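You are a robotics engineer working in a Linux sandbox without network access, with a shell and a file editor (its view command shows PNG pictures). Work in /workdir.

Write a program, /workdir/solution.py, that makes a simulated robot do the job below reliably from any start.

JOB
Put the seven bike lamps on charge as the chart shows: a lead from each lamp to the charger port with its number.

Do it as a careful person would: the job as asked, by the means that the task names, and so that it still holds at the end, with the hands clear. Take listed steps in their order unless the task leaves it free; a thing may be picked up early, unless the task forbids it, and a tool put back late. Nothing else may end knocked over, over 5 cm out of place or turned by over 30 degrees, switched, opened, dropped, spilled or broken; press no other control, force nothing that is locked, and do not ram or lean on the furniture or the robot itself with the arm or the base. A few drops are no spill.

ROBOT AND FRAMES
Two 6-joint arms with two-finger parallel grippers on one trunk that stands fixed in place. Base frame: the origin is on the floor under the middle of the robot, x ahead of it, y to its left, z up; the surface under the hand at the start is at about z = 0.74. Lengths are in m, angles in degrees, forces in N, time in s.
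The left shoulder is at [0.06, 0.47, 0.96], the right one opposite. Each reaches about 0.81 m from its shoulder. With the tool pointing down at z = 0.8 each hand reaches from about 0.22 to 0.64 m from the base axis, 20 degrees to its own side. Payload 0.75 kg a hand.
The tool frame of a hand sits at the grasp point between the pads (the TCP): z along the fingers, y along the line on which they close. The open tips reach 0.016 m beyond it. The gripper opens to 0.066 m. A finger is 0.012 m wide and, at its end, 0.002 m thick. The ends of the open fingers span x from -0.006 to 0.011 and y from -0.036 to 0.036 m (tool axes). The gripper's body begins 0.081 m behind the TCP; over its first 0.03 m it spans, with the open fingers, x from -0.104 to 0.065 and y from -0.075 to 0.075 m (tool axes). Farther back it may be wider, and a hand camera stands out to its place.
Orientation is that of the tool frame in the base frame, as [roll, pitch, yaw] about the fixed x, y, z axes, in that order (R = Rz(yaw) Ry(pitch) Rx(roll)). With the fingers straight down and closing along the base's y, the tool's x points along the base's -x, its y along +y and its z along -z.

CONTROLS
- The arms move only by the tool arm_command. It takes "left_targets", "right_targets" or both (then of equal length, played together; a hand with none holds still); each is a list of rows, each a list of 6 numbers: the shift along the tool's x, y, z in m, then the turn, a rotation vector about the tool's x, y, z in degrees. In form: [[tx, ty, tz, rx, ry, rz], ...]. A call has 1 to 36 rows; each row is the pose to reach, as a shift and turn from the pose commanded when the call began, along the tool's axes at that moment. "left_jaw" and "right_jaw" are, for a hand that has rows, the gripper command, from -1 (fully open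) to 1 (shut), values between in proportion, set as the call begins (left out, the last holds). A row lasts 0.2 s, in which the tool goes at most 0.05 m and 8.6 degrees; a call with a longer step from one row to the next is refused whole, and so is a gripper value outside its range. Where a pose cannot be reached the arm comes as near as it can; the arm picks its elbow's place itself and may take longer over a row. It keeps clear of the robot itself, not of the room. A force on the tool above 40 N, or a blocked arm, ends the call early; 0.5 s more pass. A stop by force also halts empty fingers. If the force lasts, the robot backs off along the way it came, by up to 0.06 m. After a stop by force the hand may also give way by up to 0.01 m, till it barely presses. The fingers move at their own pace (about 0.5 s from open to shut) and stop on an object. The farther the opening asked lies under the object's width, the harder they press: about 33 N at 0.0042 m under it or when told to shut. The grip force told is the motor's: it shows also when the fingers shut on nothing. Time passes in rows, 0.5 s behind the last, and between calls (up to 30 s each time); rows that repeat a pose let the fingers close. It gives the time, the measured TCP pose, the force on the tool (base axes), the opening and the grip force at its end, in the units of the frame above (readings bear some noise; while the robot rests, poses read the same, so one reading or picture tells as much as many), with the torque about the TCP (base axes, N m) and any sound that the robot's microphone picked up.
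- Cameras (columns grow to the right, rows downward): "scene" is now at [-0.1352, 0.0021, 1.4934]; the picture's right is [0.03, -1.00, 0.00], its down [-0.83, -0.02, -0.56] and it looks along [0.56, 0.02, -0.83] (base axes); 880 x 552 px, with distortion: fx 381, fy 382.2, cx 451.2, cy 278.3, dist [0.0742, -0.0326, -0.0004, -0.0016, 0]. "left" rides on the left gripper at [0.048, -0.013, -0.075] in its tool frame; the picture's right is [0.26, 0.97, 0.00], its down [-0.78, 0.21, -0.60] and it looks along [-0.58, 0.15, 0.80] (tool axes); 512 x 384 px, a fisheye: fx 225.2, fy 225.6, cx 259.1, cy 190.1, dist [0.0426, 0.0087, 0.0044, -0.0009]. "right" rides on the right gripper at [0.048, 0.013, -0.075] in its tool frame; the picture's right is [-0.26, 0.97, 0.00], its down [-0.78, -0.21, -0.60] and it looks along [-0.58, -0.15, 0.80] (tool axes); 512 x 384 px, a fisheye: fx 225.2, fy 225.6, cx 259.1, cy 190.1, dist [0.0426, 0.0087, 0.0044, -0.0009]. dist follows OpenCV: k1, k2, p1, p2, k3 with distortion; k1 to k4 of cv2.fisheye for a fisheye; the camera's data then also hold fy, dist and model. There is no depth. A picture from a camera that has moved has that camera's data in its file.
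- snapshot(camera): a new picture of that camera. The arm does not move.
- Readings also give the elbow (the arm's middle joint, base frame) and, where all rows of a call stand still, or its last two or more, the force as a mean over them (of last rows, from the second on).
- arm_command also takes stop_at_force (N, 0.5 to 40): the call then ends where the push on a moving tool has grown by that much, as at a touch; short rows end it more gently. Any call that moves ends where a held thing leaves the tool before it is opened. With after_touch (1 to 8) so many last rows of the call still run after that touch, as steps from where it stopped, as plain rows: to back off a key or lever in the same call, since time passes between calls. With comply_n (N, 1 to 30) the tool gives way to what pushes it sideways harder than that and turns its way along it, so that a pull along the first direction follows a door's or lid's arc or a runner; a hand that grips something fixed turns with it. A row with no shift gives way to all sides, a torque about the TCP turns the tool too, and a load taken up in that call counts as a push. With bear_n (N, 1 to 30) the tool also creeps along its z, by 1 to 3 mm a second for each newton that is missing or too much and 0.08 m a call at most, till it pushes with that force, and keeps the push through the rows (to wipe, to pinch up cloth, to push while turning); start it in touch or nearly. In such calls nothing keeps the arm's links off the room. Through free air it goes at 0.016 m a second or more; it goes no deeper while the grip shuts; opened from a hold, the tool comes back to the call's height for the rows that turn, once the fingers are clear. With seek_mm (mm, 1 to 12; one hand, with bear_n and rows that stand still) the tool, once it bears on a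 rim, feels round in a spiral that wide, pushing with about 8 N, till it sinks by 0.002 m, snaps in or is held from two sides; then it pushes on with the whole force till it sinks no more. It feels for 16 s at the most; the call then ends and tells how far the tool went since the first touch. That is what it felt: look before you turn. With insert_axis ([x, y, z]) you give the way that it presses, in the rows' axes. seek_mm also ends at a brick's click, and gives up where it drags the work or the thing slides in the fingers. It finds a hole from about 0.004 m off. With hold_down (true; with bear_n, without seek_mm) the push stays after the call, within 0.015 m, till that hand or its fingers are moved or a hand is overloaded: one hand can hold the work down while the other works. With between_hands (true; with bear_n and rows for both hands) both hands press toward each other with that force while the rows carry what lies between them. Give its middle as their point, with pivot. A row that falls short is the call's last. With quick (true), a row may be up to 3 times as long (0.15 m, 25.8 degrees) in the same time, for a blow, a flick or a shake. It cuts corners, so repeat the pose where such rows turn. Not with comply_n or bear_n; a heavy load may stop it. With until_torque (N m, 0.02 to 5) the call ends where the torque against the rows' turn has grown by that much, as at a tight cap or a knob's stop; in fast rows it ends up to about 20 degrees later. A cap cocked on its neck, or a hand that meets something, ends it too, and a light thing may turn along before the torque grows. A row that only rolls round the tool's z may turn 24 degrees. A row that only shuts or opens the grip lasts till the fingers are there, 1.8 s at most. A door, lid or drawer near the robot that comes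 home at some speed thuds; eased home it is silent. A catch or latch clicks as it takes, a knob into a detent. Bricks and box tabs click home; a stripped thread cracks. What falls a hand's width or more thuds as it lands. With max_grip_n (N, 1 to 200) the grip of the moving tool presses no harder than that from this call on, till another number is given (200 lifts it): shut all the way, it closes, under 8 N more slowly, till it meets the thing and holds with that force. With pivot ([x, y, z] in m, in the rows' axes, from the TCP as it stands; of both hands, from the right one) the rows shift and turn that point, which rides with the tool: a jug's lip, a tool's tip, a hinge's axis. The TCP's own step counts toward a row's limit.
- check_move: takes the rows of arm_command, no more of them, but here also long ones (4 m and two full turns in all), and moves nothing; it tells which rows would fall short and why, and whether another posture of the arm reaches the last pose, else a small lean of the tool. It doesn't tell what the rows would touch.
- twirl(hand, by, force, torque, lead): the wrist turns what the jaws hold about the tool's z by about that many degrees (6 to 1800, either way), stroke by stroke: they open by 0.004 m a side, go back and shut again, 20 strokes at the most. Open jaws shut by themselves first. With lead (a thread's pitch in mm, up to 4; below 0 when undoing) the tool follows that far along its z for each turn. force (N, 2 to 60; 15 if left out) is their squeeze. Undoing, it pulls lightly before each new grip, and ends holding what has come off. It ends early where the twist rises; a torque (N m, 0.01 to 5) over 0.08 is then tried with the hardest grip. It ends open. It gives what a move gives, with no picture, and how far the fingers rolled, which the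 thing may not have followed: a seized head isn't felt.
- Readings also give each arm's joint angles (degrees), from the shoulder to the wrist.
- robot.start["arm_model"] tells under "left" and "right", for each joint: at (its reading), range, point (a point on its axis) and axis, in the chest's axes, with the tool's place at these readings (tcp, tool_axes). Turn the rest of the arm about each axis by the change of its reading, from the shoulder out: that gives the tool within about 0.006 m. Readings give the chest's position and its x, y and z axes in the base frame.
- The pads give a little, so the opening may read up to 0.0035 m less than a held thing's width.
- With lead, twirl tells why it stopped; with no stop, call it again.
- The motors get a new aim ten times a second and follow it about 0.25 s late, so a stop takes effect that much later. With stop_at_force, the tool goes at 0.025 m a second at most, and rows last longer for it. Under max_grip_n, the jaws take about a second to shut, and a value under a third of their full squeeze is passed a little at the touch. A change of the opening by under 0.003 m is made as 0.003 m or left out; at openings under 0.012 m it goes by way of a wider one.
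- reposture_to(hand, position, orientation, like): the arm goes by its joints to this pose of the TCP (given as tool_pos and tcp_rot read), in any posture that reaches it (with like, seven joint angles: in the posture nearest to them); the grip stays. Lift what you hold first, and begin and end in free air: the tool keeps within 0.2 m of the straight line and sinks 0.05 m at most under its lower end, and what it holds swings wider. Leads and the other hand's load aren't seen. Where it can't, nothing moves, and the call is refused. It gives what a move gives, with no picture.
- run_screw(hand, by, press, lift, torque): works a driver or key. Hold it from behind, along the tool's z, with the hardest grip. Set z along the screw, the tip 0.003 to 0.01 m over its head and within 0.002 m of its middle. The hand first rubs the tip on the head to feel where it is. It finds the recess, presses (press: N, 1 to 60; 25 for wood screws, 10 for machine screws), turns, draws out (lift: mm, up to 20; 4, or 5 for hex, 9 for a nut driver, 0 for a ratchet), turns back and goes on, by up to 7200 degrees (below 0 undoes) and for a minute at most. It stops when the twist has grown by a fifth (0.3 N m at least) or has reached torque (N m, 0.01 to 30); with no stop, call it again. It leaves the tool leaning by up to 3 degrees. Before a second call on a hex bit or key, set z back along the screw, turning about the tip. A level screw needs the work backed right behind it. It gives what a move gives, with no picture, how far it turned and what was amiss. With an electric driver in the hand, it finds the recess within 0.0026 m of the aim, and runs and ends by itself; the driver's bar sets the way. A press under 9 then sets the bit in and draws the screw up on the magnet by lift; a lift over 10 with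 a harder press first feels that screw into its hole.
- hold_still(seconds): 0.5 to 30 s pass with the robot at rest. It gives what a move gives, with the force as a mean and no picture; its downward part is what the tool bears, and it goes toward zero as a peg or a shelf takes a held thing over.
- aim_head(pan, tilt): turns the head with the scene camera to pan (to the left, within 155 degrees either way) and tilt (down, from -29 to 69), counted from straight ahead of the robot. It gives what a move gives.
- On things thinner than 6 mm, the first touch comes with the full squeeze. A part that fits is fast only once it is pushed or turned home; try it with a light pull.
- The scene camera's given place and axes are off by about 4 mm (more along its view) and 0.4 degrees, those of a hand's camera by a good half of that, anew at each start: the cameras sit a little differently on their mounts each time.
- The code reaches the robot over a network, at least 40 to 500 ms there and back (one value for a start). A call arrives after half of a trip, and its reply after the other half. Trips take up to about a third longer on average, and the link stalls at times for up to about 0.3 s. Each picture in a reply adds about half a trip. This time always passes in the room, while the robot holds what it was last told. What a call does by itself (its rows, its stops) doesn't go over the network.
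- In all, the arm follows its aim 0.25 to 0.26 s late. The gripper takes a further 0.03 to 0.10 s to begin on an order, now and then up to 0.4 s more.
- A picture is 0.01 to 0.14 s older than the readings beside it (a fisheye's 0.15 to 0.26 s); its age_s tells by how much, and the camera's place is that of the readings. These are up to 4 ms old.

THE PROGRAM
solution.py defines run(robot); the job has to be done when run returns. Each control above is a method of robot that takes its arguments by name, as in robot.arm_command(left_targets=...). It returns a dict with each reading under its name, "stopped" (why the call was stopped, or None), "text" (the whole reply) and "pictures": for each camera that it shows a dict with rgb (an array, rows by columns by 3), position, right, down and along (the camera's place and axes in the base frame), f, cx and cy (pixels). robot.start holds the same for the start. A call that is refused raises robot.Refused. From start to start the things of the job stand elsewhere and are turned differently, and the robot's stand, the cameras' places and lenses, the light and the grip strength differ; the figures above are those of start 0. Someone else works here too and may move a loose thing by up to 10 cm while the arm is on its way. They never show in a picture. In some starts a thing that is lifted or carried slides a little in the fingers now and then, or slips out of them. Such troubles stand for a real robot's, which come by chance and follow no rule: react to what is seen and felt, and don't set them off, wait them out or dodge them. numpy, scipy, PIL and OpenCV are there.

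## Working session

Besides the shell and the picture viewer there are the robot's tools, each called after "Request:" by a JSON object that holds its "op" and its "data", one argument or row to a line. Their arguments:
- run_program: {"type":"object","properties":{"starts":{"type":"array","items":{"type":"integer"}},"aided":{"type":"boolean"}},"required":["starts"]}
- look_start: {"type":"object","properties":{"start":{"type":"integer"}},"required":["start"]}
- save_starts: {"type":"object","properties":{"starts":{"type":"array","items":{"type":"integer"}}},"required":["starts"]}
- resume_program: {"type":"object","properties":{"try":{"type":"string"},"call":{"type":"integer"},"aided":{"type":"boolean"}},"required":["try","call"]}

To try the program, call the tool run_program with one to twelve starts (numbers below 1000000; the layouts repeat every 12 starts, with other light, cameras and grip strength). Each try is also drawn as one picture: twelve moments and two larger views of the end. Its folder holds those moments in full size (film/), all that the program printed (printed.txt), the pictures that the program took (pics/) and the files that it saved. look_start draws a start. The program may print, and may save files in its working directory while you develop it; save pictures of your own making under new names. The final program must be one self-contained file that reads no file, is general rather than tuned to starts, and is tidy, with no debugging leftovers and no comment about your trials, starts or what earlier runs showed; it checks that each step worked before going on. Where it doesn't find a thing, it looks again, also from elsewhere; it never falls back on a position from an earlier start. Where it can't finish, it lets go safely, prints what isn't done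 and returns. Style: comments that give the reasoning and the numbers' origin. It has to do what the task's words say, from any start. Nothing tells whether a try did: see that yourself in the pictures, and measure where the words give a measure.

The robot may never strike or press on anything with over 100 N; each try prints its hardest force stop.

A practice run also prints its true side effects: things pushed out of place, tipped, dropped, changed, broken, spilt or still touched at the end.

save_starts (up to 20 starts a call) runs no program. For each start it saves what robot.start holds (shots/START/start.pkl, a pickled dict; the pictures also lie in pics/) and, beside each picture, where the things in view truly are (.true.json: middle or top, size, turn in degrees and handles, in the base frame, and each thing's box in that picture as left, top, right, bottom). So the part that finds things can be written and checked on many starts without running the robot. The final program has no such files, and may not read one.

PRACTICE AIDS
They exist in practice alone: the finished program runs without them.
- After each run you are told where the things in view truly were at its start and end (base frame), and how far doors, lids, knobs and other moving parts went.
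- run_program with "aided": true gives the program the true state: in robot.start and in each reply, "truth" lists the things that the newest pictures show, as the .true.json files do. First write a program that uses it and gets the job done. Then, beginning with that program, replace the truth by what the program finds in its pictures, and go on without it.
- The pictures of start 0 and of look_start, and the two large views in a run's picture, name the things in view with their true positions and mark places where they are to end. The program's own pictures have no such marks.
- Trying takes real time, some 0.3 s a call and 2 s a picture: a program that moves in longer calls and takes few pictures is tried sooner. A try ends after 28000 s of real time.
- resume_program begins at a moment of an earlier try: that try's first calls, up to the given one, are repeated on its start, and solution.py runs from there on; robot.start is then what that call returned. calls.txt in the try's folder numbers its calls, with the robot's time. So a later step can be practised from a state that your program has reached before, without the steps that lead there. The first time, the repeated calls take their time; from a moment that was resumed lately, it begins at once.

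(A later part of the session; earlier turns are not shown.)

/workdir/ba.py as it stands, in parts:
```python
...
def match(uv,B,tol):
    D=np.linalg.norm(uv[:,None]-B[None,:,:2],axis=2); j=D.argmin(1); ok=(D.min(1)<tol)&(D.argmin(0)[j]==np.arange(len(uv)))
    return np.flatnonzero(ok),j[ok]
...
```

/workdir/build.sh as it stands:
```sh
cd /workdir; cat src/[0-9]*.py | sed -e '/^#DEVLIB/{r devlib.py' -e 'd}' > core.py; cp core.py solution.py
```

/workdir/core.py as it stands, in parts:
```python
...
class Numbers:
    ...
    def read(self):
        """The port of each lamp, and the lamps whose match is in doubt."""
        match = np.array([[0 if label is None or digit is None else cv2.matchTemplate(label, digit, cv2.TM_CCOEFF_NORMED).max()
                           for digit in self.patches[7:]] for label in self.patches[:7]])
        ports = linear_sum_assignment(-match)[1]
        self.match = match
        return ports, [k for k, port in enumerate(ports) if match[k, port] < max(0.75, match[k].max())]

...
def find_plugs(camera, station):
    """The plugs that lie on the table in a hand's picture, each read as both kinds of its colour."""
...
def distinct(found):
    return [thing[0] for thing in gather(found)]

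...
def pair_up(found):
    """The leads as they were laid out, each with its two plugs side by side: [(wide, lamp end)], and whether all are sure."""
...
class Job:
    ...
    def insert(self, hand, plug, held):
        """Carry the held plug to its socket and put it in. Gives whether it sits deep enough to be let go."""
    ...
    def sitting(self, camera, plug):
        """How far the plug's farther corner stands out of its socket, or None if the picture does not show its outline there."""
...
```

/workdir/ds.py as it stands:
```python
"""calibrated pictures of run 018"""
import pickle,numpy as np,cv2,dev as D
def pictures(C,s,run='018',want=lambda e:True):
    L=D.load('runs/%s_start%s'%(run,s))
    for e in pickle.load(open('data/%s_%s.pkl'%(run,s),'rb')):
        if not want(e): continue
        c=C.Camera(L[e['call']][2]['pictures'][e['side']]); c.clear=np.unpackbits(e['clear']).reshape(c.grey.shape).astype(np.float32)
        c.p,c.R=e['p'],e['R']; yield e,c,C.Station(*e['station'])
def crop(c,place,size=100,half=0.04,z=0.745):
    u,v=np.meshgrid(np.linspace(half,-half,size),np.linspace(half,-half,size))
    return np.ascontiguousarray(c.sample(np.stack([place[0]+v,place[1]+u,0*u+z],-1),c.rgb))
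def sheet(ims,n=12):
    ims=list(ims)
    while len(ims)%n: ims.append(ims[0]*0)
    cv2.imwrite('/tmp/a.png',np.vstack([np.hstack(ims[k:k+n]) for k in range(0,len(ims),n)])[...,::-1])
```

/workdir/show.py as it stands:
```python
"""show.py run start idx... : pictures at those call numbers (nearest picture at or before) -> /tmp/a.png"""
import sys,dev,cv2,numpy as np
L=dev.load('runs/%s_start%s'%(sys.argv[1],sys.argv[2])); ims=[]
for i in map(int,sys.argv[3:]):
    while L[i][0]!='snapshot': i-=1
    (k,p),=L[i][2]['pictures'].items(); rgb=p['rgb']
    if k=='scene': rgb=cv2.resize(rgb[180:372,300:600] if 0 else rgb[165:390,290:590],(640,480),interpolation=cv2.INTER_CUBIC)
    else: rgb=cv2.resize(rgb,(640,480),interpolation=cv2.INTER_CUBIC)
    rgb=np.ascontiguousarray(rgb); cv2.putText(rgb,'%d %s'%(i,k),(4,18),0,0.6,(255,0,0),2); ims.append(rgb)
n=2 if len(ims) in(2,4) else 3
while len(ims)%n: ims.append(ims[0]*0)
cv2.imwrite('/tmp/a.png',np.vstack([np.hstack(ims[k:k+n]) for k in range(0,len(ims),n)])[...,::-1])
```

```bash
cd /workdir && cat > sv.py <<'EOF'
"""survey check offline: pair_up on the first views of each run; and what is seen in later views"""
import sys,re,time,numpy as np,ds,core as C
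for s in sys.argv[1:]:
    log=open('runs/018_start%s/log.txt'%s).read().split('\n'); pl=[l for l in log if ' ports ' in l][0]; n=int(pl[:4]); found=[]; k=0; t=time.time(); first=None
    for e,c,st in ds.pictures(C,s,want=lambda e:e['call']<=n and any(t.startswith('view') for t in e['lines'])):
        found+=C.find_plugs(c,st); k+=1
        leads,sure=C.pair_up(C.distinct(found))
        if sure and k>=6: break
    old=np.array([float(x) for a in re.findall(r'array\(\[(.*?)\]\)',pl) for x in a.split(',')]).reshape(-1,4)
    new=np.array([np.r_[a.place[:2],b.place[:2]]*1000 for a,b in leads])
    D=C.distinct(found)
    print(s,'views',k,'sure',sure,'n',len(leads),'maxdiff %.1f'%max(np.abs(new-o).max(1).min() for o in old),'credits',' '.join('%.2f'%o.credit for o in sorted(D,key=lambda o:-o.credit)[10:17]),'%.1fs/view'%((time.time()-t)/k))
EOF
python sv.py 66 67 68 69 70 71 72 73 74 75 76 77
```

```text
66 views 10 sure True n 7 maxdiff 2.1 credits 0.90 0.89 0.89 0.87 0.55 0.54 0.54 0.7s/view
67 views 6 sure True n 7 maxdiff 39.4 credits 0.90 0.87 0.86 0.77 0.62 0.52 0.6s/view
68 views 6 sure True n 7 maxdiff 0.3 credits 0.93 0.92 0.91 0.87 0.53 0.7s/view
69 views 6 sure True n 7 maxdiff 0.5 credits 0.93 0.92 0.89 0.89 0.56 0.51 0.51 0.7s/view
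70 views 11 sure True n 7 maxdiff 1.9 credits 0.91 0.91 0.91 0.90 0.55 0.53 0.52 0.7s/view
71 views 6 sure True n 7 maxdiff 1.2 credits 0.91 0.91 0.90 0.88 0.54 0.52 0.52 0.7s/view
72 views 6 sure True n 7 maxdiff 0.2 credits 0.93 0.93 0.92 0.89 0.54 0.6s/view
73 views 10 sure True n 7 maxdiff 0.6 credits 0.92 0.92 0.91 0.88 0.53 0.52 0.52 0.7s/view
74 views 6 sure True n 7 maxdiff 0.7 credits 0.92 0.90 0.89 0.88 0.50 0.7s/view
75 views 6 sure True n 7 maxdiff 0.3 credits 0.91 0.91 0.90 0.88 0.52 0.51 0.7s/view
76 views 6 sure True n 7 maxdiff 0.5 credits 0.93 0.92 0.91 0.91 0.51 0.50 0.7s/view
77 views 6 sure True n 7 maxdiff 0.4 credits 0.91 0.91 0.91 0.88 0.59 0.52 0.7s/view
```

```bash
cd /workdir && grep -E " ports | view " runs/018_start67/log.txt | head -26 | cut -c1-420; cat > /tmp/q.py <<'EOF'
import sys; sys.path.insert(0,'/workdir')
import ds,core as C,numpy as np
found=[];k=0
for e,c,st in ds.pictures(C,'67',want=lambda e:e['call']<=90 and any(t.startswith('view') for t in e['lines'])):
    f=C.find_plugs(c,st); found+=f; k+=1
    print(e['call'],[(o.kind.name[0]+o.kind.name[-1],(o.place*[1e3,1e3,1]).round().tolist(),round(float(o.credit),2)) for o in C.distinct(f)])
    if k==6: break
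for a,b in C.pair_up(C.distinct(found))[0]: print(a.kind.name,a.place*[1e3,1e3,1],b.place*[1e3,1e3,1])
EOF
python /tmp/q.py; python show.py 018 67 1 10 12 14
```

```text
  11 view 0.433 -0.284 we(485,-310,-21)0.94 st(468,-349,-22)0.94 st(471,-92,18)0.93 we(459,-52,19)0.87 be(393,-155,-39)0.87
  13 view 0.433 -0.184 we(460,-52,18)0.92 we(484,-310,-24)0.91 st(468,-349,-24)0.92 be(393,-155,-38)0.81 rd(474,89,-1)0.76 be(404,92,21)0.61
  15 view 0.433 -0.054 we(460,-53,17)0.93 be(393,-156,-39)0.87 be(477,130,-7)0.87 st(472,-93,17)0.90 rd(474,88,-6)0.88 rd(371,-193,-33)0.86 st(459,226,-30)0.81 st(483,-313,-28)0.81 be(380,132,29)0.76 be(403,92,21)0.69
  24 view 0.432 0.336 st(462,225,-31)0.93 be(380,132,27)0.80 be(477,131,-9)0.78 rd(394,320,27)0.79 rd(474,89,-9)0.73 rd(389,88,-141)0.66
  26 view 0.432 0.216 we(481,262,-30)0.94 st(462,225,-30)0.90 be(377,357,27)0.83 we(460,-55,12)0.75 be(380,131,28)0.75 rd(474,89,-7)0.79 rd(396,320,28)0.78
  28 view 0.432 0.076 we(461,-54,12)0.92 st(472,-94,13)0.91 st(460,226,-30)0.91 we(481,262,-29)0.86 be(477,130,-7)0.81 be(380,131,29)0.80 be(393,-154,-39)0.78 rd(474,89,-7)0.81 rd(395,320,29)0.75 be(402,92,21)0.61 rd(389,-140,-21)0.61
  30 view 0.368 0.076 st(460,226,-31)0.87 be(477,131,-7)0.83 be(380,132,29)0.81 we(482,262,-31)0.81 be(393,-155,-39)0.78 rd(474,89,-7)0.81 be(375,357,29)0.72 rd(396,321,29)0.75 rd(371,-193,-37)0.73
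  32 view 0.368 0.216 we(482,262,-30)0.91 st(461,225,-30)0.92 be(376,358,28)0.83 be(381,132,29)0.74 be(478,131,-7)0.71 rd(395,320,27)0.73 rd(390,88,28)0.65
  34 view 0.368 0.356 be(380,131,24)0.78 be(376,358,24)0.76 rd(395,320,27)0.78 rd(377,83,-142)0.64 rd(394,149,171)0.61
  37 view 0.368 -0.064 we(460,-53,18)0.91 be(393,-156,-39)0.87 st(471,-93,17)0.90 rd(371,-193,-33)0.88 be(380,131,29)0.76 we(483,-312,-28)0.76 be(402,92,21)0.73
  39 view 0.368 -0.204 st(468,-349,-22)0.94 be(393,-155,-38)0.84 rd(370,-193,-32)0.86 rd(389,82,19)0.65
  41 view 0.368 -0.344 we(486,-310,-21)0.93 st(469,-349,-21)0.93 be(393,-155,-40)0.87 rd(370,-193,-31)0.88 st(477,-584,-9)0.60
  44 view 0.448 0.056 we(460,-54,13)0.89 st(471,-94,17)0.87 st(459,226,-31)0.87 be(477,131,-7)0.82 we(481,262,-30)0.80 rd(474,89,-6)0.71
  46 view 0.448 0.156 we(481,263,-29)0.96 st(460,225,-31)0.94 we(459,-55,12)0.79 be(477,131,-6)0.75
  48 view 0.448 0.256 we(482,262,-30)0.92 st(461,225,-30)0.92 rd(473,89,-8)0.72
  50 view 0.448 0.356 st(460,226,-31)0.92
  52 view 0.448 -0.044 we(460,-53,16)0.90 st(472,-94,14)0.90 be(393,-155,-40)0.80 be(478,131,-3)0.78 rd(474,89,-3)0.79 rd(402,95,30)0.66 rd(396,85,19)0.61
  55 view 0.448 -0.144 we(459,-52,17)0.95 st(471,-93,18)0.94 we(483,-311,-26)0.85 st(468,-350,-23)0.84
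  57 view 0.448 -0.244 we(485,-311,-22)0.93 st(471,-93,17)0.93 st(468,-349,-22)0.92 we(459,-52,19)0.87
  59 view 0.448 -0.344 we(484,-309,-20)0.95 st(470,-349,-22)0.93
  62 view 0.278 0.106 be(380,132,29)0.79 be(476,130,-8)0.76 be(376,357,28)0.72 rd(397,321,29)0.73 rd(475,89,-7)0.73 be(403,93,21)0.63 rd(390,87,-140)0.63 rd(379,81,20)0.62 rd(257,-118,-29)0.62
  64 view 0.278 0.306 be(376,358,27)0.81 st(459,226,-30)0.85 we(480,262,-30)0.81 rd(395,321,27)0.81
  66 view 0.278 -0.094 we(460,-54,13)0.81 st(471,-95,13)0.79 be(380,132,30)0.69 rd(385,82,20)0.63
  69 view 0.278 -0.294 st(468,-348,-21)0.88 we(485,-310,-21)0.82
  69 ports [2 1 4 3 6 7 5] leads [('black wide', array([376.7, 357.5]), array([394.6, 320.6])), ('black wide', array([477.1, 130.2]), array([473.9,  88.4])), ('black wide', array([ 392.9, -155.6]), array([ 369.7, -193. ])), ('black wide', array([402.5,  92.1]), array([388.8,  87.7])), ('white wide', array([459.2, -52.4]), array([471.2, -92.8])), ('white wide', array([481.1, 262.5]), array([460.2, 225.3])), ('white wi
  72 view 0.458 0.263 we(481,262,-30)0.92 st(459,226,-30)0.94 be(477,131,-9)0.77 rd(474,89,-8)0.79
11 [('we', [485.0, -310.0, -21.0], 0.94), ('be', [393.0, -155.0, -39.0], 0.93), ('st', [468.0, -349.0, -23.0], 0.94), ('st', [471.0, -92.0, 18.0], 0.92), ('we', [459.0, -52.0, 19.0], 0.85)]
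13 [('we', [484.0, -311.0, -24.0], 0.91), ('we', [460.0, -52.0, 18.0], 0.9), ('st', [468.0, -349.0, -24.0], 0.92), ('be', [393.0, -155.0, -38.0], 0.85), ('rd', [474.0, 89.0, -2.0], 0.81), ('be', [403.0, 92.0, 28.0], 0.67)]
15 [('we', [460.0, -53.0, 17.0], 0.93), ('be', [477.0, 130.0, -7.0], 0.93), ('be', [393.0, -156.0, -39.0], 0.92), ('rd', [474.0, 88.0, -6.0], 0.93), ('rd', [371.0, -193.0, -33.0], 0.92), ('st', [472.0, -93.0, 17.0], 0.89), ('be', [381.0, 132.0, 30.0], 0.82), ('we', [484.0, -312.0, -26.0], 0.77), ('st', [459.0, 227.0, -30.0], 0.8), ('rd', [402.0, 96.0, 31.0], 0.77)]
24 [('st', [462.0, 225.0, -30.0], 0.92), ('be', [380.0, 132.0, 27.0], 0.86), ('be', [477.0, 131.0, -9.0], 0.84), ('rd', [395.0, 320.0, 27.0], 0.86), ('rd', [474.0, 89.0, -9.0], 0.79), ('rd', [389.0, 88.0, -141.0], 0.62), ('rd', [401.0, 103.0, 38.0], 0.52)]
26 [('we', [481.0, 262.0, -30.0], 0.94), ('be', [377.0, 357.0, 27.0], 0.9), ('st', [462.0, 225.0, -30.0], 0.89), ('rd', [474.0, 89.0, -7.0], 0.86), ('rd', [396.0, 320.0, 28.0], 0.84), ('be', [380.0, 132.0, 28.0], 0.78), ('we', [460.0, -55.0, 12.0], 0.74), ('be', [401.0, 93.0, 22.0], 0.58), ('rd', [377.0, 81.0, 21.0], 0.52)]
28 [('we', [461.0, -54.0, 13.0], 0.91), ('st', [460.0, 226.0, -30.0], 0.91), ('be', [380.0, 132.0, 29.0], 0.87), ('be', [477.0, 131.0, -7.0], 0.87), ('st', [472.0, -94.0, 13.0], 0.9), ('we', [481.0, 262.0, -30.0], 0.86), ('rd', [474.0, 89.0, -7.0], 0.88), ('be', [393.0, -154.0, -39.0], 0.8), ('rd', [395.0, 319.0, 28.0], 0.82), ('rd', [402.0, 95.0, 27.0], 0.65)]
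black wide [376.8 357.4  27.3] [394.5 319.9  26.6]
black wide [477.1 130.2  -7.2] [473.8  88.4  -6.3]
black wide [ 392.7 -155.1  -39.3] [ 370.8 -193.1  -32.9]
black wide [380.3 131.5  29. ] [401.8  95.6  31. ]
white wide [460.1 -52.7  16.7] [470.8 -92.3  18. ]
white wide [ 485.  -310.4  -21.4] [ 468.3 -348.7  -22.6]
white wide [481.1 262.3 -29.9] [461.6 224.6 -30.4]
```

```bash
cd /workdir && cat > st.py <<'EOF'
import sys,re,types,numpy as np,ds,core as C
K={k.name:k for k in C.KINDS}; last=[]
C.log=lambda *a:last.append(a)
tot={True:[0,0,0],False:[0,0,0]}
for s in range(66,78):
    for e,c,st in ds.pictures(C,s,want=lambda e:any(t.startswith('sitting') for t in e['lines'])):
        job=types.SimpleNamespace(station=st); far=bool(c.p[2]>0.93)
        for t in e['lines']:
            m=re.match(r'sitting (.*) (\d+) match (\S+) \[(.*)\]',t)
            if not m: continue
            plug=types.SimpleNamespace(kind=K[m[1]],socket=int(m[2])); out=C.Job.sitting(job,c,plug)
            tot[far][0]+=1; tot[far][1]+=out is None; 
            if out is not None and out>(2.2e-3 if far else 1.8e-3):
                tot[far][2]+=1
                if far or float(m[4].split()[0])<2: print(s,e['call'],'far' if far else 'near',t,'| new %.1f'%(out*1e3),last[-1][3],last[-1][4])
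print(tot)
EOF
python st.py
```

```text
66 968 far sitting black wide 1 match 0.22 [ 0.4  1.4  0.  -0.7 -2.1] | new 4.6 match 0.54 [  1.7   0.5   0.1  -0.7 -12.9]
66 968 far sitting black wide 0 match 0.73 [ 2.   1.2  0.  -0.2 -6. ] | new 3.3 match 0.74 [ 2.   0.9  0.  -0.5 -6.9]
67 578 far sitting white wide 4 match 0.91 [ 2.3  0.4 -0.  -1.  -0.2] | new 2.3 match 0.91 [ 2.3  0.4 -0.  -1.1 -0.2]
67 592 near sitting black wide 0 match 0.71 [ 1.9 -0.   0.  -1.   0.7] | new 1.8 match 0.71 [ 1.8 -0.   0.  -1.1  0.7]
67 635 far sitting small flat 13 match 0.95 [ 1.7  1.4 -0.  -1.6 -6.3] | new 2.5 match 0.95 [ 0.9  2.3 -0.  -1.4 -8.1]
77 226 near sitting black wide 3 match 0.51 [ 1.8  1.7  0.  -1.1 -3.3] | new 2.1 match 0.51 [ 1.7  1.7  0.  -1.3 -3.5]
77 552 far sitting small flat 11 match 0.85 [ 0.9  1.7 -0.  -1.7 -7.7] | new 3.9 match 0.89 [  1.7   0.7   0.   -1.  -10.6]
{True: [246, 22, 5], False: [201, 7, 32]}
```

```bash
cd /workdir && sh build.sh && cp -r src src_019 && cp core.py core019.py && df -h . | tail -1 && du -sh runs
```

```text
/dev/vda        252G   10G   72G  13% /
8.1G	runs
```

Request:
{"op": "run_program", "data": {
  "starts": [78,79,80,81,82,83,84,85,86,87,88,89]
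}}

```text
start 78: the program ran to its end; ended at 1308 s after 796 calls; force stops 1, the hardest at 40 N; side effects: none; picture: runs/019_start78/film.png
truly, at the start (base frame, m): black charging lead middle [0.266, 0.343, 0.742]; wide flat plug middle [0.385, 0.35, 0.745], turned -97.0 degrees; round plug middle [0.38, 0.308, 0.746], turned -97.0 degrees; black charging lead middle [0.321, 0.159, 0.742]; wide flat plug middle [0.447, 0.163, 0.745], turned -87.0 degrees; round plug middle [0.426, 0.131, 0.746], turned -95.0 degrees; black charging lead middle [0.34, 0.08, 0.742]; wide flat plug middle [0.457, 0.056, 0.745], turned -108.0 degrees; round plug middle [0.442, 0.018, 0.746], turned -113.0 degrees; black charging lead middle [0.361, -0.157, 0.743]; wide flat plug middle [0.479, -0.162, 0.745], turned -99.0 degrees; round plug middle [0.472, -0.203, 0.746], turned -103.0 degrees; white charging lead middle [0.365, 0.287, 0.742]; wide flat plug middle [0.486, 0.301, 0.745], turned -115.0 degrees; small flat plug middle [0.467, 0.264, 0.744], turned -115.0 degrees; white charging lead middle [0.319, -0.108, 0.743]
truly, at the end (base frame, m): black charging lead middle [0.428, 0.225, 0.768]; wide flat plug middle [0.506, 0.074, 0.77], turned -91.0 degrees; round plug middle [0.505, 0.37, 0.791], turned 88.0 degrees; black charging lead middle [0.42, 0.209, 0.762]; wide flat plug middle [0.506, 0.106, 0.769], turned -90.0 degrees; round plug middle [0.507, 0.31, 0.792], turned -90.0 degrees; black charging lead middle [0.411, 0.123, 0.757]; wide flat plug middle [0.506, 0.042, 0.77], turned -91.0 degrees; round plug middle [0.507, 0.19, 0.792], turned -90.0 degrees; black charging lead middle [0.408, 0.128, 0.773]; wide flat plug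 middle [0.506, 0.01, 0.77], turned 90.0 degrees; round plug middle [0.507, 0.25, 0.792], turned 92.0 degrees; white charging lead middle [0.418, -0.164, 0.762]; wide flat plug middle [0.506, -0.022, 0.77], turned -90.0 degrees; small flat plug middle [0.505, -0.289, 0.792], turned -92.0 degrees; white charging lead middle [0.342, -0.11, 0.748]
Put off: a black wide plug would not go in
Put off: a small flat plug would not go in
Put off: a white wide plug would not go in
Put off: a white wide plug was not found again
Put off: a white wide plug was not found again
time cap
Not done: lamp 6 not on charge.
sim 1307 {'seek': False} real 7230

start 79: the program ran to its end; ended at 1063 s after 625 calls; force stops 2, the hardest at 40 N; side effects: none; picture: runs/019_start79/film.png
truly, at the start (base frame, m): black charging lead middle [0.282, 0.292, 0.742]; wide flat plug middle [0.379, 0.362, 0.745], turned -64.0 degrees; round plug middle [0.397, 0.324, 0.746], turned -64.0 degrees; black charging lead middle [0.29, 0.06, 0.742]; wide flat plug middle [0.382, 0.136, 0.745], turned -61.0 degrees; round plug middle [0.403, 0.099, 0.746], turned -61.0 degrees; black charging lead middle [0.363, 0.119, 0.744]; wide flat plug middle [0.48, 0.135, 0.745], turned -96.0 degrees; round plug middle [0.475, 0.093, 0.746], turned -96.0 degrees; black charging lead middle [0.287, -0.104, 0.744]; wide flat plug middle [0.395, -0.152, 0.746], turned -129.0 degrees; round plug middle [0.372, -0.19, 0.746], turned -123.0 degrees; white charging lead middle [0.363, 0.285, 0.744]; wide flat plug middle [0.483, 0.266, 0.745], turned -121.0 degrees; small flat plug middle [0.461, 0.23, 0.744], turned -121.0 degrees; white charging lead middle [0.354, -0.102, 0.743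]
truly, at the end (base frame, m): black charging lead middle [0.429, 0.226, 0.769]; wide flat plug middle [0.506, 0.075, 0.77], turned -93.0 degrees; round plug middle [0.506, 0.37, 0.791], turned 89.0 degrees; black charging lead middle [0.422, 0.127, 0.76]; wide flat plug middle [0.505, 0.042, 0.77], turned -90.0 degrees; round plug middle [0.506, 0.19, 0.792], turned -89.0 degrees; black charging lead middle [0.43, 0.198, 0.763]; wide flat plug middle [0.506, 0.107, 0.77], turned -92.0 degrees; round plug middle [0.507, 0.309, 0.792], turned -88.0 degrees; black charging lead middle [0.434, 0.13, 0.762]; wide flat plug middle [0.506, 0.01, 0.77], turned -91.0 degrees; round plug middle [0.506, 0.25, 0.792], turned -88.0 degrees; white charging lead middle [0.414, -0.16, 0.763]; wide flat plug middle [0.506, -0.023, 0.77], turned -88.0 degrees; small flat plug middle [0.505, -0.289, 0.792], turned -94.0 degrees; white charging lead middle [0.395, -0.122, 0.758]
Put off: a white wide plug lies out of reach
All seven lamps are on charge.
sim 1063 {'seek': True} real 6097

start 80: the program ran to its end; ended at 1343 s after 759 calls; force stops 1, the hardest at 40 N; side effects: none; picture: runs/019_start80/film.png
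truly, at the start (base frame, m): black charging lead middle [0.387, 0.312, 0.742]; wide flat plug middle [0.501, 0.347, 0.745], turned -83.0 degrees; round plug middle [0.506, 0.305, 0.746], turned -83.0 degrees; black charging lead middle [0.293, 0.185, 0.743]; wide flat plug middle [0.405, 0.145, 0.745], turned -118.0 degrees; round plug middle [0.384, 0.108, 0.746], turned -120.0 degrees; black charging lead middle [0.318, 0.069, 0.742]; wide flat plug middle [0.434, 0.042, 0.745], turned -113.0 degrees; round plug middle [0.418, 0.004, 0.746], turned -113.0 degrees; black charging lead middle [0.339, -0.133, 0.742]; wide flat plug middle [0.456, -0.138, 0.745], turned -101.0 degrees; round plug middle [0.45, -0.179, 0.746], turned -103.0 degrees; white charging lead middle [0.348, 0.204, 0.743]; wide flat plug middle [0.451, 0.245, 0.745], turned -87.0 degrees; small flat plug middle [0.474, 0.205, 0.744], turned -80.0 degrees; white charging lead middle [0.327, -0.068, 0.743]
truly, at the end (base frame, m): black charging lead middle [0.392, 0.291, 0.772]; wide flat plug middle [0.361, 0.206, 0.748], turned 27.0 degrees; round plug middle [0.506, 0.369, 0.791], turned -90.0 degrees; black charging lead middle [0.377, 0.233, 0.761]; wide flat plug middle [0.451, 0.207, 0.748], turned 94.0 degrees; round plug middle [0.506, 0.309, 0.791], turned 91.0 degrees; black charging lead middle [0.41, 0.119, 0.757]; wide flat plug middle [0.506, 0.042, 0.77], turned -92.0 degrees; round plug middle [0.507, 0.19, 0.792], turned -90.0 degrees; black charging lead middle [0.437, 0.135, 0.775]; wide flat plug middle [0.506, 0.01, 0.77], turned -91.0 degrees; round plug middle [0.506, 0.25, 0.792], turned -88.0 degrees; white charging lead middle [0.337, 0.105, 0.747]; wide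 flat plug middle [0.304, 0.053, 0.749], turned -146.0 degrees; small flat plug middle [0.395, 0.029, 0.746], turned -76.0 degrees; white charging lead middle [0.393, -0.114, 0.759]
Put off: a black wide plug was not found again
Put off: a black wide plug lies out of reach
Put off: a small flat plug would not go in
Put off: a white wide plug would not go in
time cap
Not done: lamp 1, 2, 5 not on charge.
sim 1341 {'seek': False} real 7365

start 81: the program ran to its end; ended at 748 s after 478 calls; force stops 0; side effects: none; picture: runs/019_start81/film.png
truly, at the start (base frame, m): black charging lead middle [0.333, 0.39, 0.742]; wide flat plug middle [0.452, 0.389, 0.745], turned -100.0 degrees; round plug middle [0.445, 0.348, 0.746], turned -100.0 degrees; black charging lead middle [0.305, 0.13, 0.742]; wide flat plug middle [0.426, 0.162, 0.745], turned -73.0 degrees; round plug middle [0.415, 0.129, 0.746], turned -82.0 degrees; black charging lead middle [0.333, 0.051, 0.742]; wide flat plug middle [0.448, 0.078, 0.745], turned -84.0 degrees; round plug middle [0.452, 0.037, 0.746], turned -88.0 degrees; black charging lead middle [0.358, -0.197, 0.742]; wide flat plug middle [0.45, -0.142, 0.745], turned -80.0 degrees; round plug middle [0.485, -0.174, 0.746], turned -73.0 degrees; white charging lead middle [0.384, 0.19, 0.742]; wide flat plug middle [0.495, 0.233, 0.745], turned -79.0 degrees; small flat plug middle [0.502, 0.191, 0.744], turned -79.0 degrees; white charging lead middle [0.283, -0.057, 0.742]
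truly, at the end (base frame, m): black charging lead middle [0.424, 0.219, 0.768]; wide flat plug middle [0.506, 0.074, 0.77], turned -91.0 degrees; round plug middle [0.507, 0.37, 0.792], turned 89.0 degrees; black charging lead middle [0.425, 0.211, 0.755]; wide flat plug middle [0.506, 0.106, 0.77], turned -91.0 degrees; round plug middle [0.506, 0.31, 0.791], turned -90.0 degrees; black charging lead middle [0.41, 0.121, 0.757]; wide flat plug middle [0.506, 0.043, 0.77], turned -92.0 degrees; round plug middle [0.507, 0.19, 0.792], turned -89.0 degrees; black charging lead middle [0.431, 0.133, 0.774]; wide flat plug middle [0.506, 0.01, 0.77], turned -91.0 degrees; round plug middle [0.507, 0.25, 0.792], turned -89.0 degrees; white charging lead middle [0.413, -0.156, 0.766]; wide flat plug middle [0.506, -0.022, 0.77], turned -91.0 degrees; small flat plug middle [0.505, -0.289, 0.792], turned -92.0 degrees; white charging lead middle [0.394, -0.118, 0.757]
All seven lamps are on charge.
sim 747 {'seek': True} real 4346

start 82: the program ran to its end; ended at 832 s after 501 calls; force stops 0; side effects: none; picture: runs/019_start82/film.png
truly, at the start (base frame, m): black charging lead middle [0.308, 0.41, 0.742]; wide flat plug middle [0.419, 0.366, 0.745], turned -122.0 degrees; round plug middle [0.396, 0.33, 0.746], turned -122.0 degrees; black charging lead middle [0.323, 0.165, 0.742]; wide flat plug middle [0.44, 0.142, 0.745], turned -112.0 degrees; round plug middle [0.425, 0.102, 0.746], turned -112.0 degrees; black charging lead middle [0.283, 0.053, 0.742]; wide flat plug middle [0.41, 0.047, 0.745], turned -100.0 degrees; round plug middle [0.386, 0.018, 0.746], turned -93.0 degrees; black charging lead middle [0.311, -0.177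, 0.742]; wide flat plug middle [0.426, -0.147, 0.745], turned -86.0 degrees; round plug middle [0.429, -0.189, 0.746], turned -86.0 degrees; white charging lead middle [0.349, 0.265, 0.742]; wide flat plug middle [0.465, 0.24, 0.745], turned -112.0 degrees; small flat plug middle [0.448, 0.201, 0.744], turned -112.0 degrees; white charging lead middle [0.342, -0.03, 0.742]
truly, at the end (base frame, m): black charging lead middle [0.427, 0.225, 0.773]; wide flat plug middle [0.506, 0.075, 0.77], turned -94.0 degrees; round plug middle [0.507, 0.37, 0.792], turned 90.0 degrees; black charging lead middle [0.421, 0.211, 0.76]; wide flat plug middle [0.506, 0.106, 0.77], turned -92.0 degrees; round plug middle [0.506, 0.31, 0.791], turned -89.0 degrees; black charging lead middle [0.41, 0.121, 0.757]; wide flat plug middle [0.506, 0.042, 0.77], turned -90.0 degrees; round plug middle [0.507, 0.19, 0.792], turned -91.0 degrees; black charging lead middle [0.423, 0.133, 0.777]; wide flat plug middle [0.505, 0.011, 0.77], turned -92.0 degrees; round plug middle [0.505, 0.249, 0.792], turned -87.0 degrees; white charging lead middle [0.413, -0.155, 0.765]; wide flat plug middle [0.506, -0.022, 0.77], turned -90.0 degrees; small flat plug middle [0.505, -0.289, 0.791], turned -94.0 degrees; white charging lead middle [0.394, -0.119, 0.758]
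All seven lamps are on charge.
sim 831 {'seek': False} real 4458

start 83: the program ran to its end; ended at 1212 s after 604 calls; force stops 1, the hardest at 49 N; side effects: none; picture: runs/019_start83/film.png
truly, at the start (base frame, m): black charging lead middle [0.301, 0.308, 0.742]; wide flat plug middle [0.418, 0.325, 0.745], turned -92.0 degrees; round plug middle [0.417, 0.283, 0.746], turned -92.0 degrees; black charging lead middle [0.353, 0.147, 0.742]; wide flat plug middle [0.472, 0.151, 0.745], turned -98.0 degrees; round plug middle [0.466, 0.109, 0.746], turned -98.0 degrees; black charging lead middle [0.325, 0.034, 0.742]; wide flat plug middle [0.444, 0.029, 0.745], turned -102.0 degrees; round plug middle [0.435, -0.012, 0.746], turned -103.0 degrees; black charging lead middle [0.349, -0.16, 0.743]; wide flat plug middle [0.462, -0.152, 0.745], turned -96.0 degrees; round plug middle [0.469, -0.193, 0.746], turned -98.0 degrees; white charging lead middle [0.38, 0.246, 0.742]; wide flat plug middle [0.5, 0.231, 0.745], turned -119.0 degrees; small flat plug middle [0.479, 0.194, 0.744], turned -119.0 degrees; white charging lead middle [0.307, -0.102, 0.743]
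truly, at the end (base frame, m): black charging lead middle [0.418, 0.21, 0.763]; wide flat plug middle [0.506, 0.106, 0.77], turned -91.0 degrees; round plug middle [0.506, 0.309, 0.792], turned -88.0 degrees; black charging lead middle [0.414, 0.118, 0.755]; wide flat plug middle [0.506, 0.042, 0.77], turned -90.0 degrees; round plug middle [0.507, 0.19, 0.792], turned -89.0 degrees; black charging lead middle [0.43, 0.135, 0.762]; wide flat plug middle [0.506, 0.011, 0.77], turned -94.0 degrees; round plug middle [0.507, 0.249, 0.792], turned -89.0 degrees; black charging lead middle [0.446, 0.198, 0.778]; wide flat plug middle [0.506, 0.073, 0.77], turned -88.0 degrees; round plug middle [0.506, 0.369, 0.792], turned -87.0 degrees; white charging lead middle [0.414, -0.16, 0.764]; wide flat plug middle [0.505, -0.022, 0.771], turned -90.0 degrees; small flat plug middle [0.505, -0.29, 0.792], turned -91.0 degrees; white charging lead middle [0.466, -0.035, 0.767]
All seven lamps are on charge.
sim 1211 {'seek': True} real 7135

start 84: the program ran to its end; ended at 998 s after 652 calls; force stops 2, the hardest at 43 N; side effects: none; picture: runs/019_start84/film.png
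truly, at the start (base frame, m): black charging lead middle [0.313, 0.258, 0.743]; wide flat plug middle [0.4, 0.34, 0.745], turned -54.0 degrees; round plug middle [0.423, 0.305, 0.746], turned -57.0 degrees; black charging lead middle [0.298, 0.153, 0.744]; wide flat plug middle [0.422, 0.128, 0.745], turned -103.0 degrees; round plug middle [0.392, 0.097, 0.746], turned -106.0 degrees; black charging lead middle [0.294, 0.06, 0.742]; wide flat plug middle [0.41, 0.033, 0.745], turned -113.0 degrees; round plug middle [0.394, -0.006, 0.746], turned -113.0 degrees; black charging lead middle [0.377, -0.213, 0.742]; wide flat plug middle [0.476, -0.162, 0.745], turned -59.0 degrees; round plug middle [0.498, -0.198, 0.746], turned -59.0 degrees; white charging lead middle [0.307, 0.195, 0.743]; wide flat plug middle [0.417, 0.219, 0.745], turned -88.0 degrees; small flat plug middle [0.43, 0.183, 0.744], turned -93.0 degrees; white charging lead middle [0.289, -0.092, 0.742]
truly, at the end (base frame, m): black charging lead middle [0.438, 0.185, 0.77]; wide flat plug middle [0.506, 0.106, 0.77], turned 88.0 degrees; round plug middle [0.506, 0.309, 0.792], turned -87.0 degrees; black charging lead middle [0.413, 0.123, 0.754]; wide flat plug middle [0.506, 0.043, 0.77], turned -92.0 degrees; round plug middle [0.507, 0.19, 0.791], turned -90.0 degrees; black charging lead middle [0.464, 0.179, 0.785]; wide flat plug middle [0.505, 0.011, 0.77], turned -95.0 degrees; round plug middle [0.504, 0.25, 0.792], turned -91.0 degrees; black charging lead middle [0.437, 0.227, 0.766]; wide flat plug middle [0.506, 0.075, 0.77], turned -94.0 degrees; round plug middle [0.507, 0.369, 0.792], turned -88.0 degrees; white charging lead middle [0.457, -0.1, 0.775]; wide flat plug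 middle [0.44, -0.262, 0.751], turned 162.0 degrees; small flat plug middle [0.429, 0.085, 0.752], turned 150.0 degrees; white charging lead middle [0.393, -0.116, 0.759]
Put off: a small flat plug would not go in
Put off: a white wide plug would not go in
time cap
Not done: lamp 5 not on charge.
sim 998 {'seek': False} real 7220

start 85: the program ran to its end; ended at 1019 s after 524 calls; force stops 0; side effects: none; picture: runs/019_start85/film.png
truly, at the start (base frame, m): black charging lead middle [0.311, 0.365, 0.743]; wide flat plug middle [0.446, 0.357, 0.745], turned -96.0 degrees; round plug middle [0.399, 0.323, 0.746], turned -90.0 degrees; black charging lead middle [0.344, 0.08, 0.742]; wide flat plug middle [0.43, 0.162, 0.745], turned -57.0 degrees; round plug middle [0.453, 0.127, 0.746], turned -57.0 degrees; black charging lead middle [0.293, -0.023, 0.743]; wide flat plug middle [0.403, 0.04, 0.745], turned -66.0 degrees; round plug middle [0.398, 0.003, 0.746], turned -62.0 degrees; black charging lead middle [0.343, -0.2, 0.742]; wide flat plug middle [0.437, -0.132, 0.745], turned -58.0 degrees; round plug middle [0.46, -0.168, 0.746], turned -58.0 degrees; white charging lead middle [0.358, 0.284, 0.742]; wide flat plug middle [0.474, 0.262, 0.745], turned -108.0 degrees; small flat plug middle [0.459, 0.224, 0.744], turned -114.0 degrees; white charging lead middle [0.328, -0.073, 0.742]
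truly, at the end (base frame, m): black charging lead middle [0.43, 0.224, 0.772]; wide flat plug middle [0.506, 0.074, 0.769], turned -91.0 degrees; round plug middle [0.507, 0.37, 0.792], turned 103.0 degrees; black charging lead middle [0.421, 0.21, 0.761]; wide flat plug middle [0.506, 0.106, 0.77], turned -92.0 degrees; round plug middle [0.506, 0.31, 0.792], turned -89.0 degrees; black charging lead middle [0.411, 0.12, 0.755]; wide flat plug middle [0.506, 0.042, 0.77], turned -90.0 degrees; round plug middle [0.506, 0.19, 0.792], turned -90.0 degrees; black charging lead middle [0.419, 0.151, 0.773]; wide flat plug middle [0.505, 0.011, 0.77], turned -92.0 degrees; round plug middle [0.506, 0.25, 0.792], turned -89.0 degrees; white charging lead middle [0.414, -0.157, 0.766]; wide flat plug middle [0.506, -0.022, 0.771], turned -90.0 degrees; small flat plug middle [0.505, -0.29, 0.792], turned -91.0 degrees; white charging lead middle [0.396, -0.116, 0.754]
All seven lamps are on charge.
sim 1018 {'seek': True} real 5299

start 86: the program ran to its end; ended at 1195 s after 619 calls; force stops 1, the hardest at 40 N; side effects: none; picture: runs/019_start86/film.png
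truly, at the start (base frame, m): black charging lead middle [0.346, 0.333, 0.742]; wide flat plug middle [0.454, 0.383, 0.745], turned -75.0 degrees; round plug middle [0.464, 0.343, 0.746], turned -75.0 degrees; black charging lead middle [0.333, 0.117, 0.742]; wide flat plug middle [0.451, 0.129, 0.745], turned -94.0 degrees; round plug middle [0.448, 0.087, 0.746], turned -94.0 degrees; black charging lead middle [0.329, -0.007, 0.742]; wide flat plug middle [0.436, 0.046, 0.745], turned -74.0 degrees; round plug middle [0.447, 0.005, 0.746], turned -74.0 degrees; black charging lead middle [0.353, -0.225, 0.743]; wide flat plug middle [0.446, -0.151, 0.745], turned -61.0 degrees; round plug middle [0.467, -0.187, 0.746], turned -61.0 degrees; white charging lead middle [0.317, 0.247, 0.742]; wide flat plug middle [0.435, 0.239, 0.745], turned -104.0 degrees; small flat plug middle [0.424, 0.198, 0.744], turned -104.0 degrees; white charging lead middle [0.353, -0.089, 0.742]
truly, at the end (base frame, m): black charging lead middle [0.435, 0.227, 0.776]; wide flat plug middle [0.506, 0.075, 0.77], turned -92.0 degrees; round plug middle [0.507, 0.37, 0.792], turned 74.0 degrees; black charging lead middle [0.417, 0.214, 0.764]; wide flat plug middle [0.506, 0.106, 0.77], turned -91.0 degrees; round plug middle [0.506, 0.31, 0.792], turned -89.0 degrees; black charging lead middle [0.41, 0.12, 0.758]; wide flat plug middle [0.506, 0.042, 0.77], turned -91.0 degrees; round plug middle [0.506, 0.19, 0.791], turned -89.0 degrees; black charging lead middle [0.429, 0.102, 0.774]; wide flat plug middle [0.505, 0.009, 0.769], turned -87.0 degrees; round plug middle [0.507, 0.249, 0.792], turned -89.0 degrees; white charging lead middle [0.347, -0.213, 0.752]; wide flat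 plug middle [0.293, -0.036, 0.745], turned 5.0 degrees; small flat plug middle [0.505, -0.29, 0.79], turned -90.0 degrees; white charging lead middle [0.48, -0.069, 0.759]
time cap
Not done: lamp 5 not on charge.
sim 1194 {'seek': False} real 7379

start 87: the program ran to its end; ended at 29 s after 21 calls; force stops 0; side effects: none; picture: runs/019_start87/film.png
truly, at the start (base frame, m): black charging lead middle [0.377, 0.302, 0.742]; wide flat plug middle [0.493, 0.325, 0.745], turned -89.0 degrees; round plug middle [0.495, 0.283, 0.746], turned -89.0 degrees; black charging lead middle [0.281, 0.108, 0.742]; wide flat plug middle [0.391, 0.152, 0.745], turned -78.0 degrees; round plug middle [0.4, 0.111, 0.746], turned -78.0 degrees; black charging lead middle [0.333, 0.013, 0.742]; wide flat plug middle [0.448, 0.044, 0.745], turned -85.0 degrees; round plug middle [0.452, 0.002, 0.746], turned -85.0 degrees; black charging lead middle [0.308, -0.205, 0.742]; wide flat plug middle [0.406, -0.137, 0.745], turned -65.0 degrees; round plug middle [0.423, -0.175, 0.746], turned -65.0 degrees; white charging lead middle [0.272, 0.184, 0.742]; wide flat plug middle [0.374, 0.245, 0.745], turned -69.0 degrees; small flat plug middle [0.388, 0.205, 0.744], turned -69.0 degrees; white charging lead middle [0.335, -0.083, 0.742]
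truly, at the end (base frame, m): black charging lead middle [0.377, 0.302, 0.742]; wide flat plug middle [0.493, 0.325, 0.745], turned -89.0 degrees; round plug middle [0.495, 0.283, 0.746], turned -89.0 degrees; black charging lead middle [0.281, 0.108, 0.742]; wide flat plug middle [0.391, 0.152, 0.745], turned -78.0 degrees; round plug middle [0.4, 0.111, 0.746], turned -78.0 degrees; black charging lead middle [0.333, 0.013, 0.742]; wide flat plug middle [0.448, 0.044, 0.745], turned -85.0 degrees; round plug middle [0.452, 0.002, 0.746], turned -85.0 degrees; black charging lead middle [0.308, -0.205, 0.742]; wide flat plug middle [0.406, -0.137, 0.745], turned -65.0 degrees; round plug middle [0.423, -0.175, 0.746], turned -65.0 degrees; white charging lead middle [0.272, 0.184, 0.742]; wide flat plug middle [0.374, 0.245, 0.745], turned -69.0 degrees; small flat plug middle [0.388, 0.205, 0.744], turned -69.0 degrees; white charging lead middle [0.335, -0.083, 0.742]
Stopped: the right hand could not make out the charger
Traceback (most recent call last):
  File "solution.py", line 1569, in run
    job.work()
    ~~~~~~~~^^
  File "solution.py", line 1536, in work
    self.survey()
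    ~~~~~~~~~~~^^
  File "solution.py", line 961, in survey
    self.calibrate(hand)
    ~~~~~~~~~~~~~~^^^^^^
  File "solution.py", line 925, in calibrate
    raise GiveUp(f'the {hand.side} hand could not make out the charger')
<run_path>.GiveUp: the right hand could not make out the charger

Not done: lamp 1, 2, 3, 4, 5, 6, 7 not on charge.
sim 28 {'seek': True} real 141

start 88: the program ran to its end; ended at 1093 s after 730 calls; force stops 1, the hardest at 40 N; side effects: none; picture: runs/019_start88/film.png
truly, at the start (base frame, m): black charging lead middle [0.302, 0.287, 0.743]; wide flat plug middle [0.4, 0.354, 0.745], turned -66.0 degrees; round plug middle [0.417, 0.316, 0.746], turned -69.0 degrees; black charging lead middle [0.29, 0.187, 0.744]; wide flat plug middle [0.397, 0.135, 0.745], turned -124.0 degrees; round plug middle [0.373, 0.101, 0.746], turned -125.0 degrees; black charging lead middle [0.351, 0.035, 0.742]; wide flat plug middle [0.469, 0.056, 0.745], turned -90.0 degrees; round plug middle [0.469, 0.014, 0.746], turned -90.0 degrees; black charging lead middle [0.36, -0.164, 0.744]; wide flat plug middle [0.475, -0.129, 0.745], turned -81.0 degrees; round plug middle [0.478, -0.171, 0.746], turned -81.0 degrees; white charging lead middle [0.286, 0.236, 0.745]; wide flat plug middle [0.398, 0.264, 0.745], turned -86.0 degrees; small flat plug middle [0.405, 0.224, 0.744], turned -90.0 degrees; white charging lead middle [0.297, -0.104, 0.742]
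truly, at the end (base frame, m): black charging lead middle [0.444, 0.211, 0.768]; wide flat plug middle [0.506, 0.074, 0.77], turned 88.0 degrees; round plug middle [0.506, 0.369, 0.792], turned -88.0 degrees; black charging lead middle [0.425, 0.212, 0.756]; wide flat plug middle [0.506, 0.106, 0.77], turned -91.0 degrees; round plug middle [0.506, 0.309, 0.791], turned -89.0 degrees; black charging lead middle [0.404, 0.106, 0.764]; wide flat plug middle [0.506, 0.042, 0.77], turned -90.0 degrees; round plug middle [0.505, 0.19, 0.792], turned -90.0 degrees; black charging lead middle [0.439, 0.132, 0.764]; wide flat plug middle [0.506, 0.01, 0.77], turned -91.0 degrees; round plug middle [0.507, 0.249, 0.792], turned -87.0 degrees; white charging lead middle [0.412, 0.092, 0.764]; wide flat plug middle [0.506, -0.022, 0.77], turned 89.0 degrees; small flat plug middle [0.319, 0.058, 0.748], turned -67.0 degrees; white charging lead middle [0.393, -0.115, 0.76]
Put off: a small flat plug would not go in
Put off: a small flat plug would not go in
time cap
Not done: lamp 5 not on charge.
sim 1093 {'seek': False} real 7449

start 89: the program ran to its end; ended at 1426 s after 753 calls; force stops 1, the hardest at 52 N; side effects: none; picture: runs/019_start89/film.png
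truly, at the start (base frame, m): black charging lead middle [0.357, 0.381, 0.742]; wide flat plug middle [0.475, 0.394, 0.745], turned -94.0 degrees; round plug middle [0.472, 0.352, 0.746], turned -94.0 degrees; black charging lead middle [0.342, 0.077, 0.744]; wide flat plug middle [0.447, 0.146, 0.745], turned -67.0 degrees; round plug middle [0.451, 0.105, 0.746], turned -66.0 degrees; black charging lead middle [0.29, 0.008, 0.744]; wide flat plug middle [0.402, 0.047, 0.745], turned -83.0 degrees; round plug middle [0.41, 0.006, 0.746], turned -82.0 degrees; black charging lead middle [0.366, -0.166, 0.742]; wide flat plug middle [0.485, -0.157, 0.745], turned -96.0 degrees; round plug middle [0.48, -0.199, 0.746], turned -96.0 degrees; white charging lead middle [0.332, 0.187, 0.742]; wide flat plug middle [0.442, 0.233, 0.745], turned -77.0 degrees; small flat plug middle [0.45, 0.192, 0.744], turned -77.0 degrees; white charging lead middle [0.353, 0.01, 0.743]
truly, at the end (base frame, m): black charging lead middle [0.412, 0.214, 0.762]; wide flat plug middle [0.506, 0.105, 0.77], turned -86.0 degrees; round plug middle [0.507, 0.309, 0.792], turned 89.0 degrees; black charging lead middle [0.434, 0.131, 0.759]; wide flat plug middle [0.506, 0.042, 0.77], turned -90.0 degrees; round plug middle [0.507, 0.19, 0.792], turned -90.0 degrees; black charging lead middle [0.435, 0.133, 0.763]; wide flat plug middle [0.505, 0.011, 0.769], turned -94.0 degrees; round plug middle [0.507, 0.249, 0.791], turned -89.0 degrees; black charging lead middle [0.425, 0.215, 0.77]; wide flat plug middle [0.506, 0.074, 0.769], turned -90.0 degrees; round plug middle [0.505, 0.369, 0.791], turned -87.0 degrees; white charging lead middle [0.394, -0.119, 0.76]; wide flat plug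 middle [0.506, -0.054, 0.77], turned -90.0 degrees; small flat plug middle [0.505, -0.17, 0.792], turned -90.0 degrees; white charging lead middle [0.397, 0.141, 0.762]
Put off: a small flat plug lies out of reach
Put off: a small flat plug lies out of reach
Put off: a white wide plug lies out of reach
Put off: a small flat plug would not go in
Put off: a white wide plug lies out of reach
Put off: a small flat plug lies out of reach
Put off: a white wide plug lies out of reach
time cap
Not done: lamp 5 not on charge.
sim 1425 {'seek': True} real 7275
```

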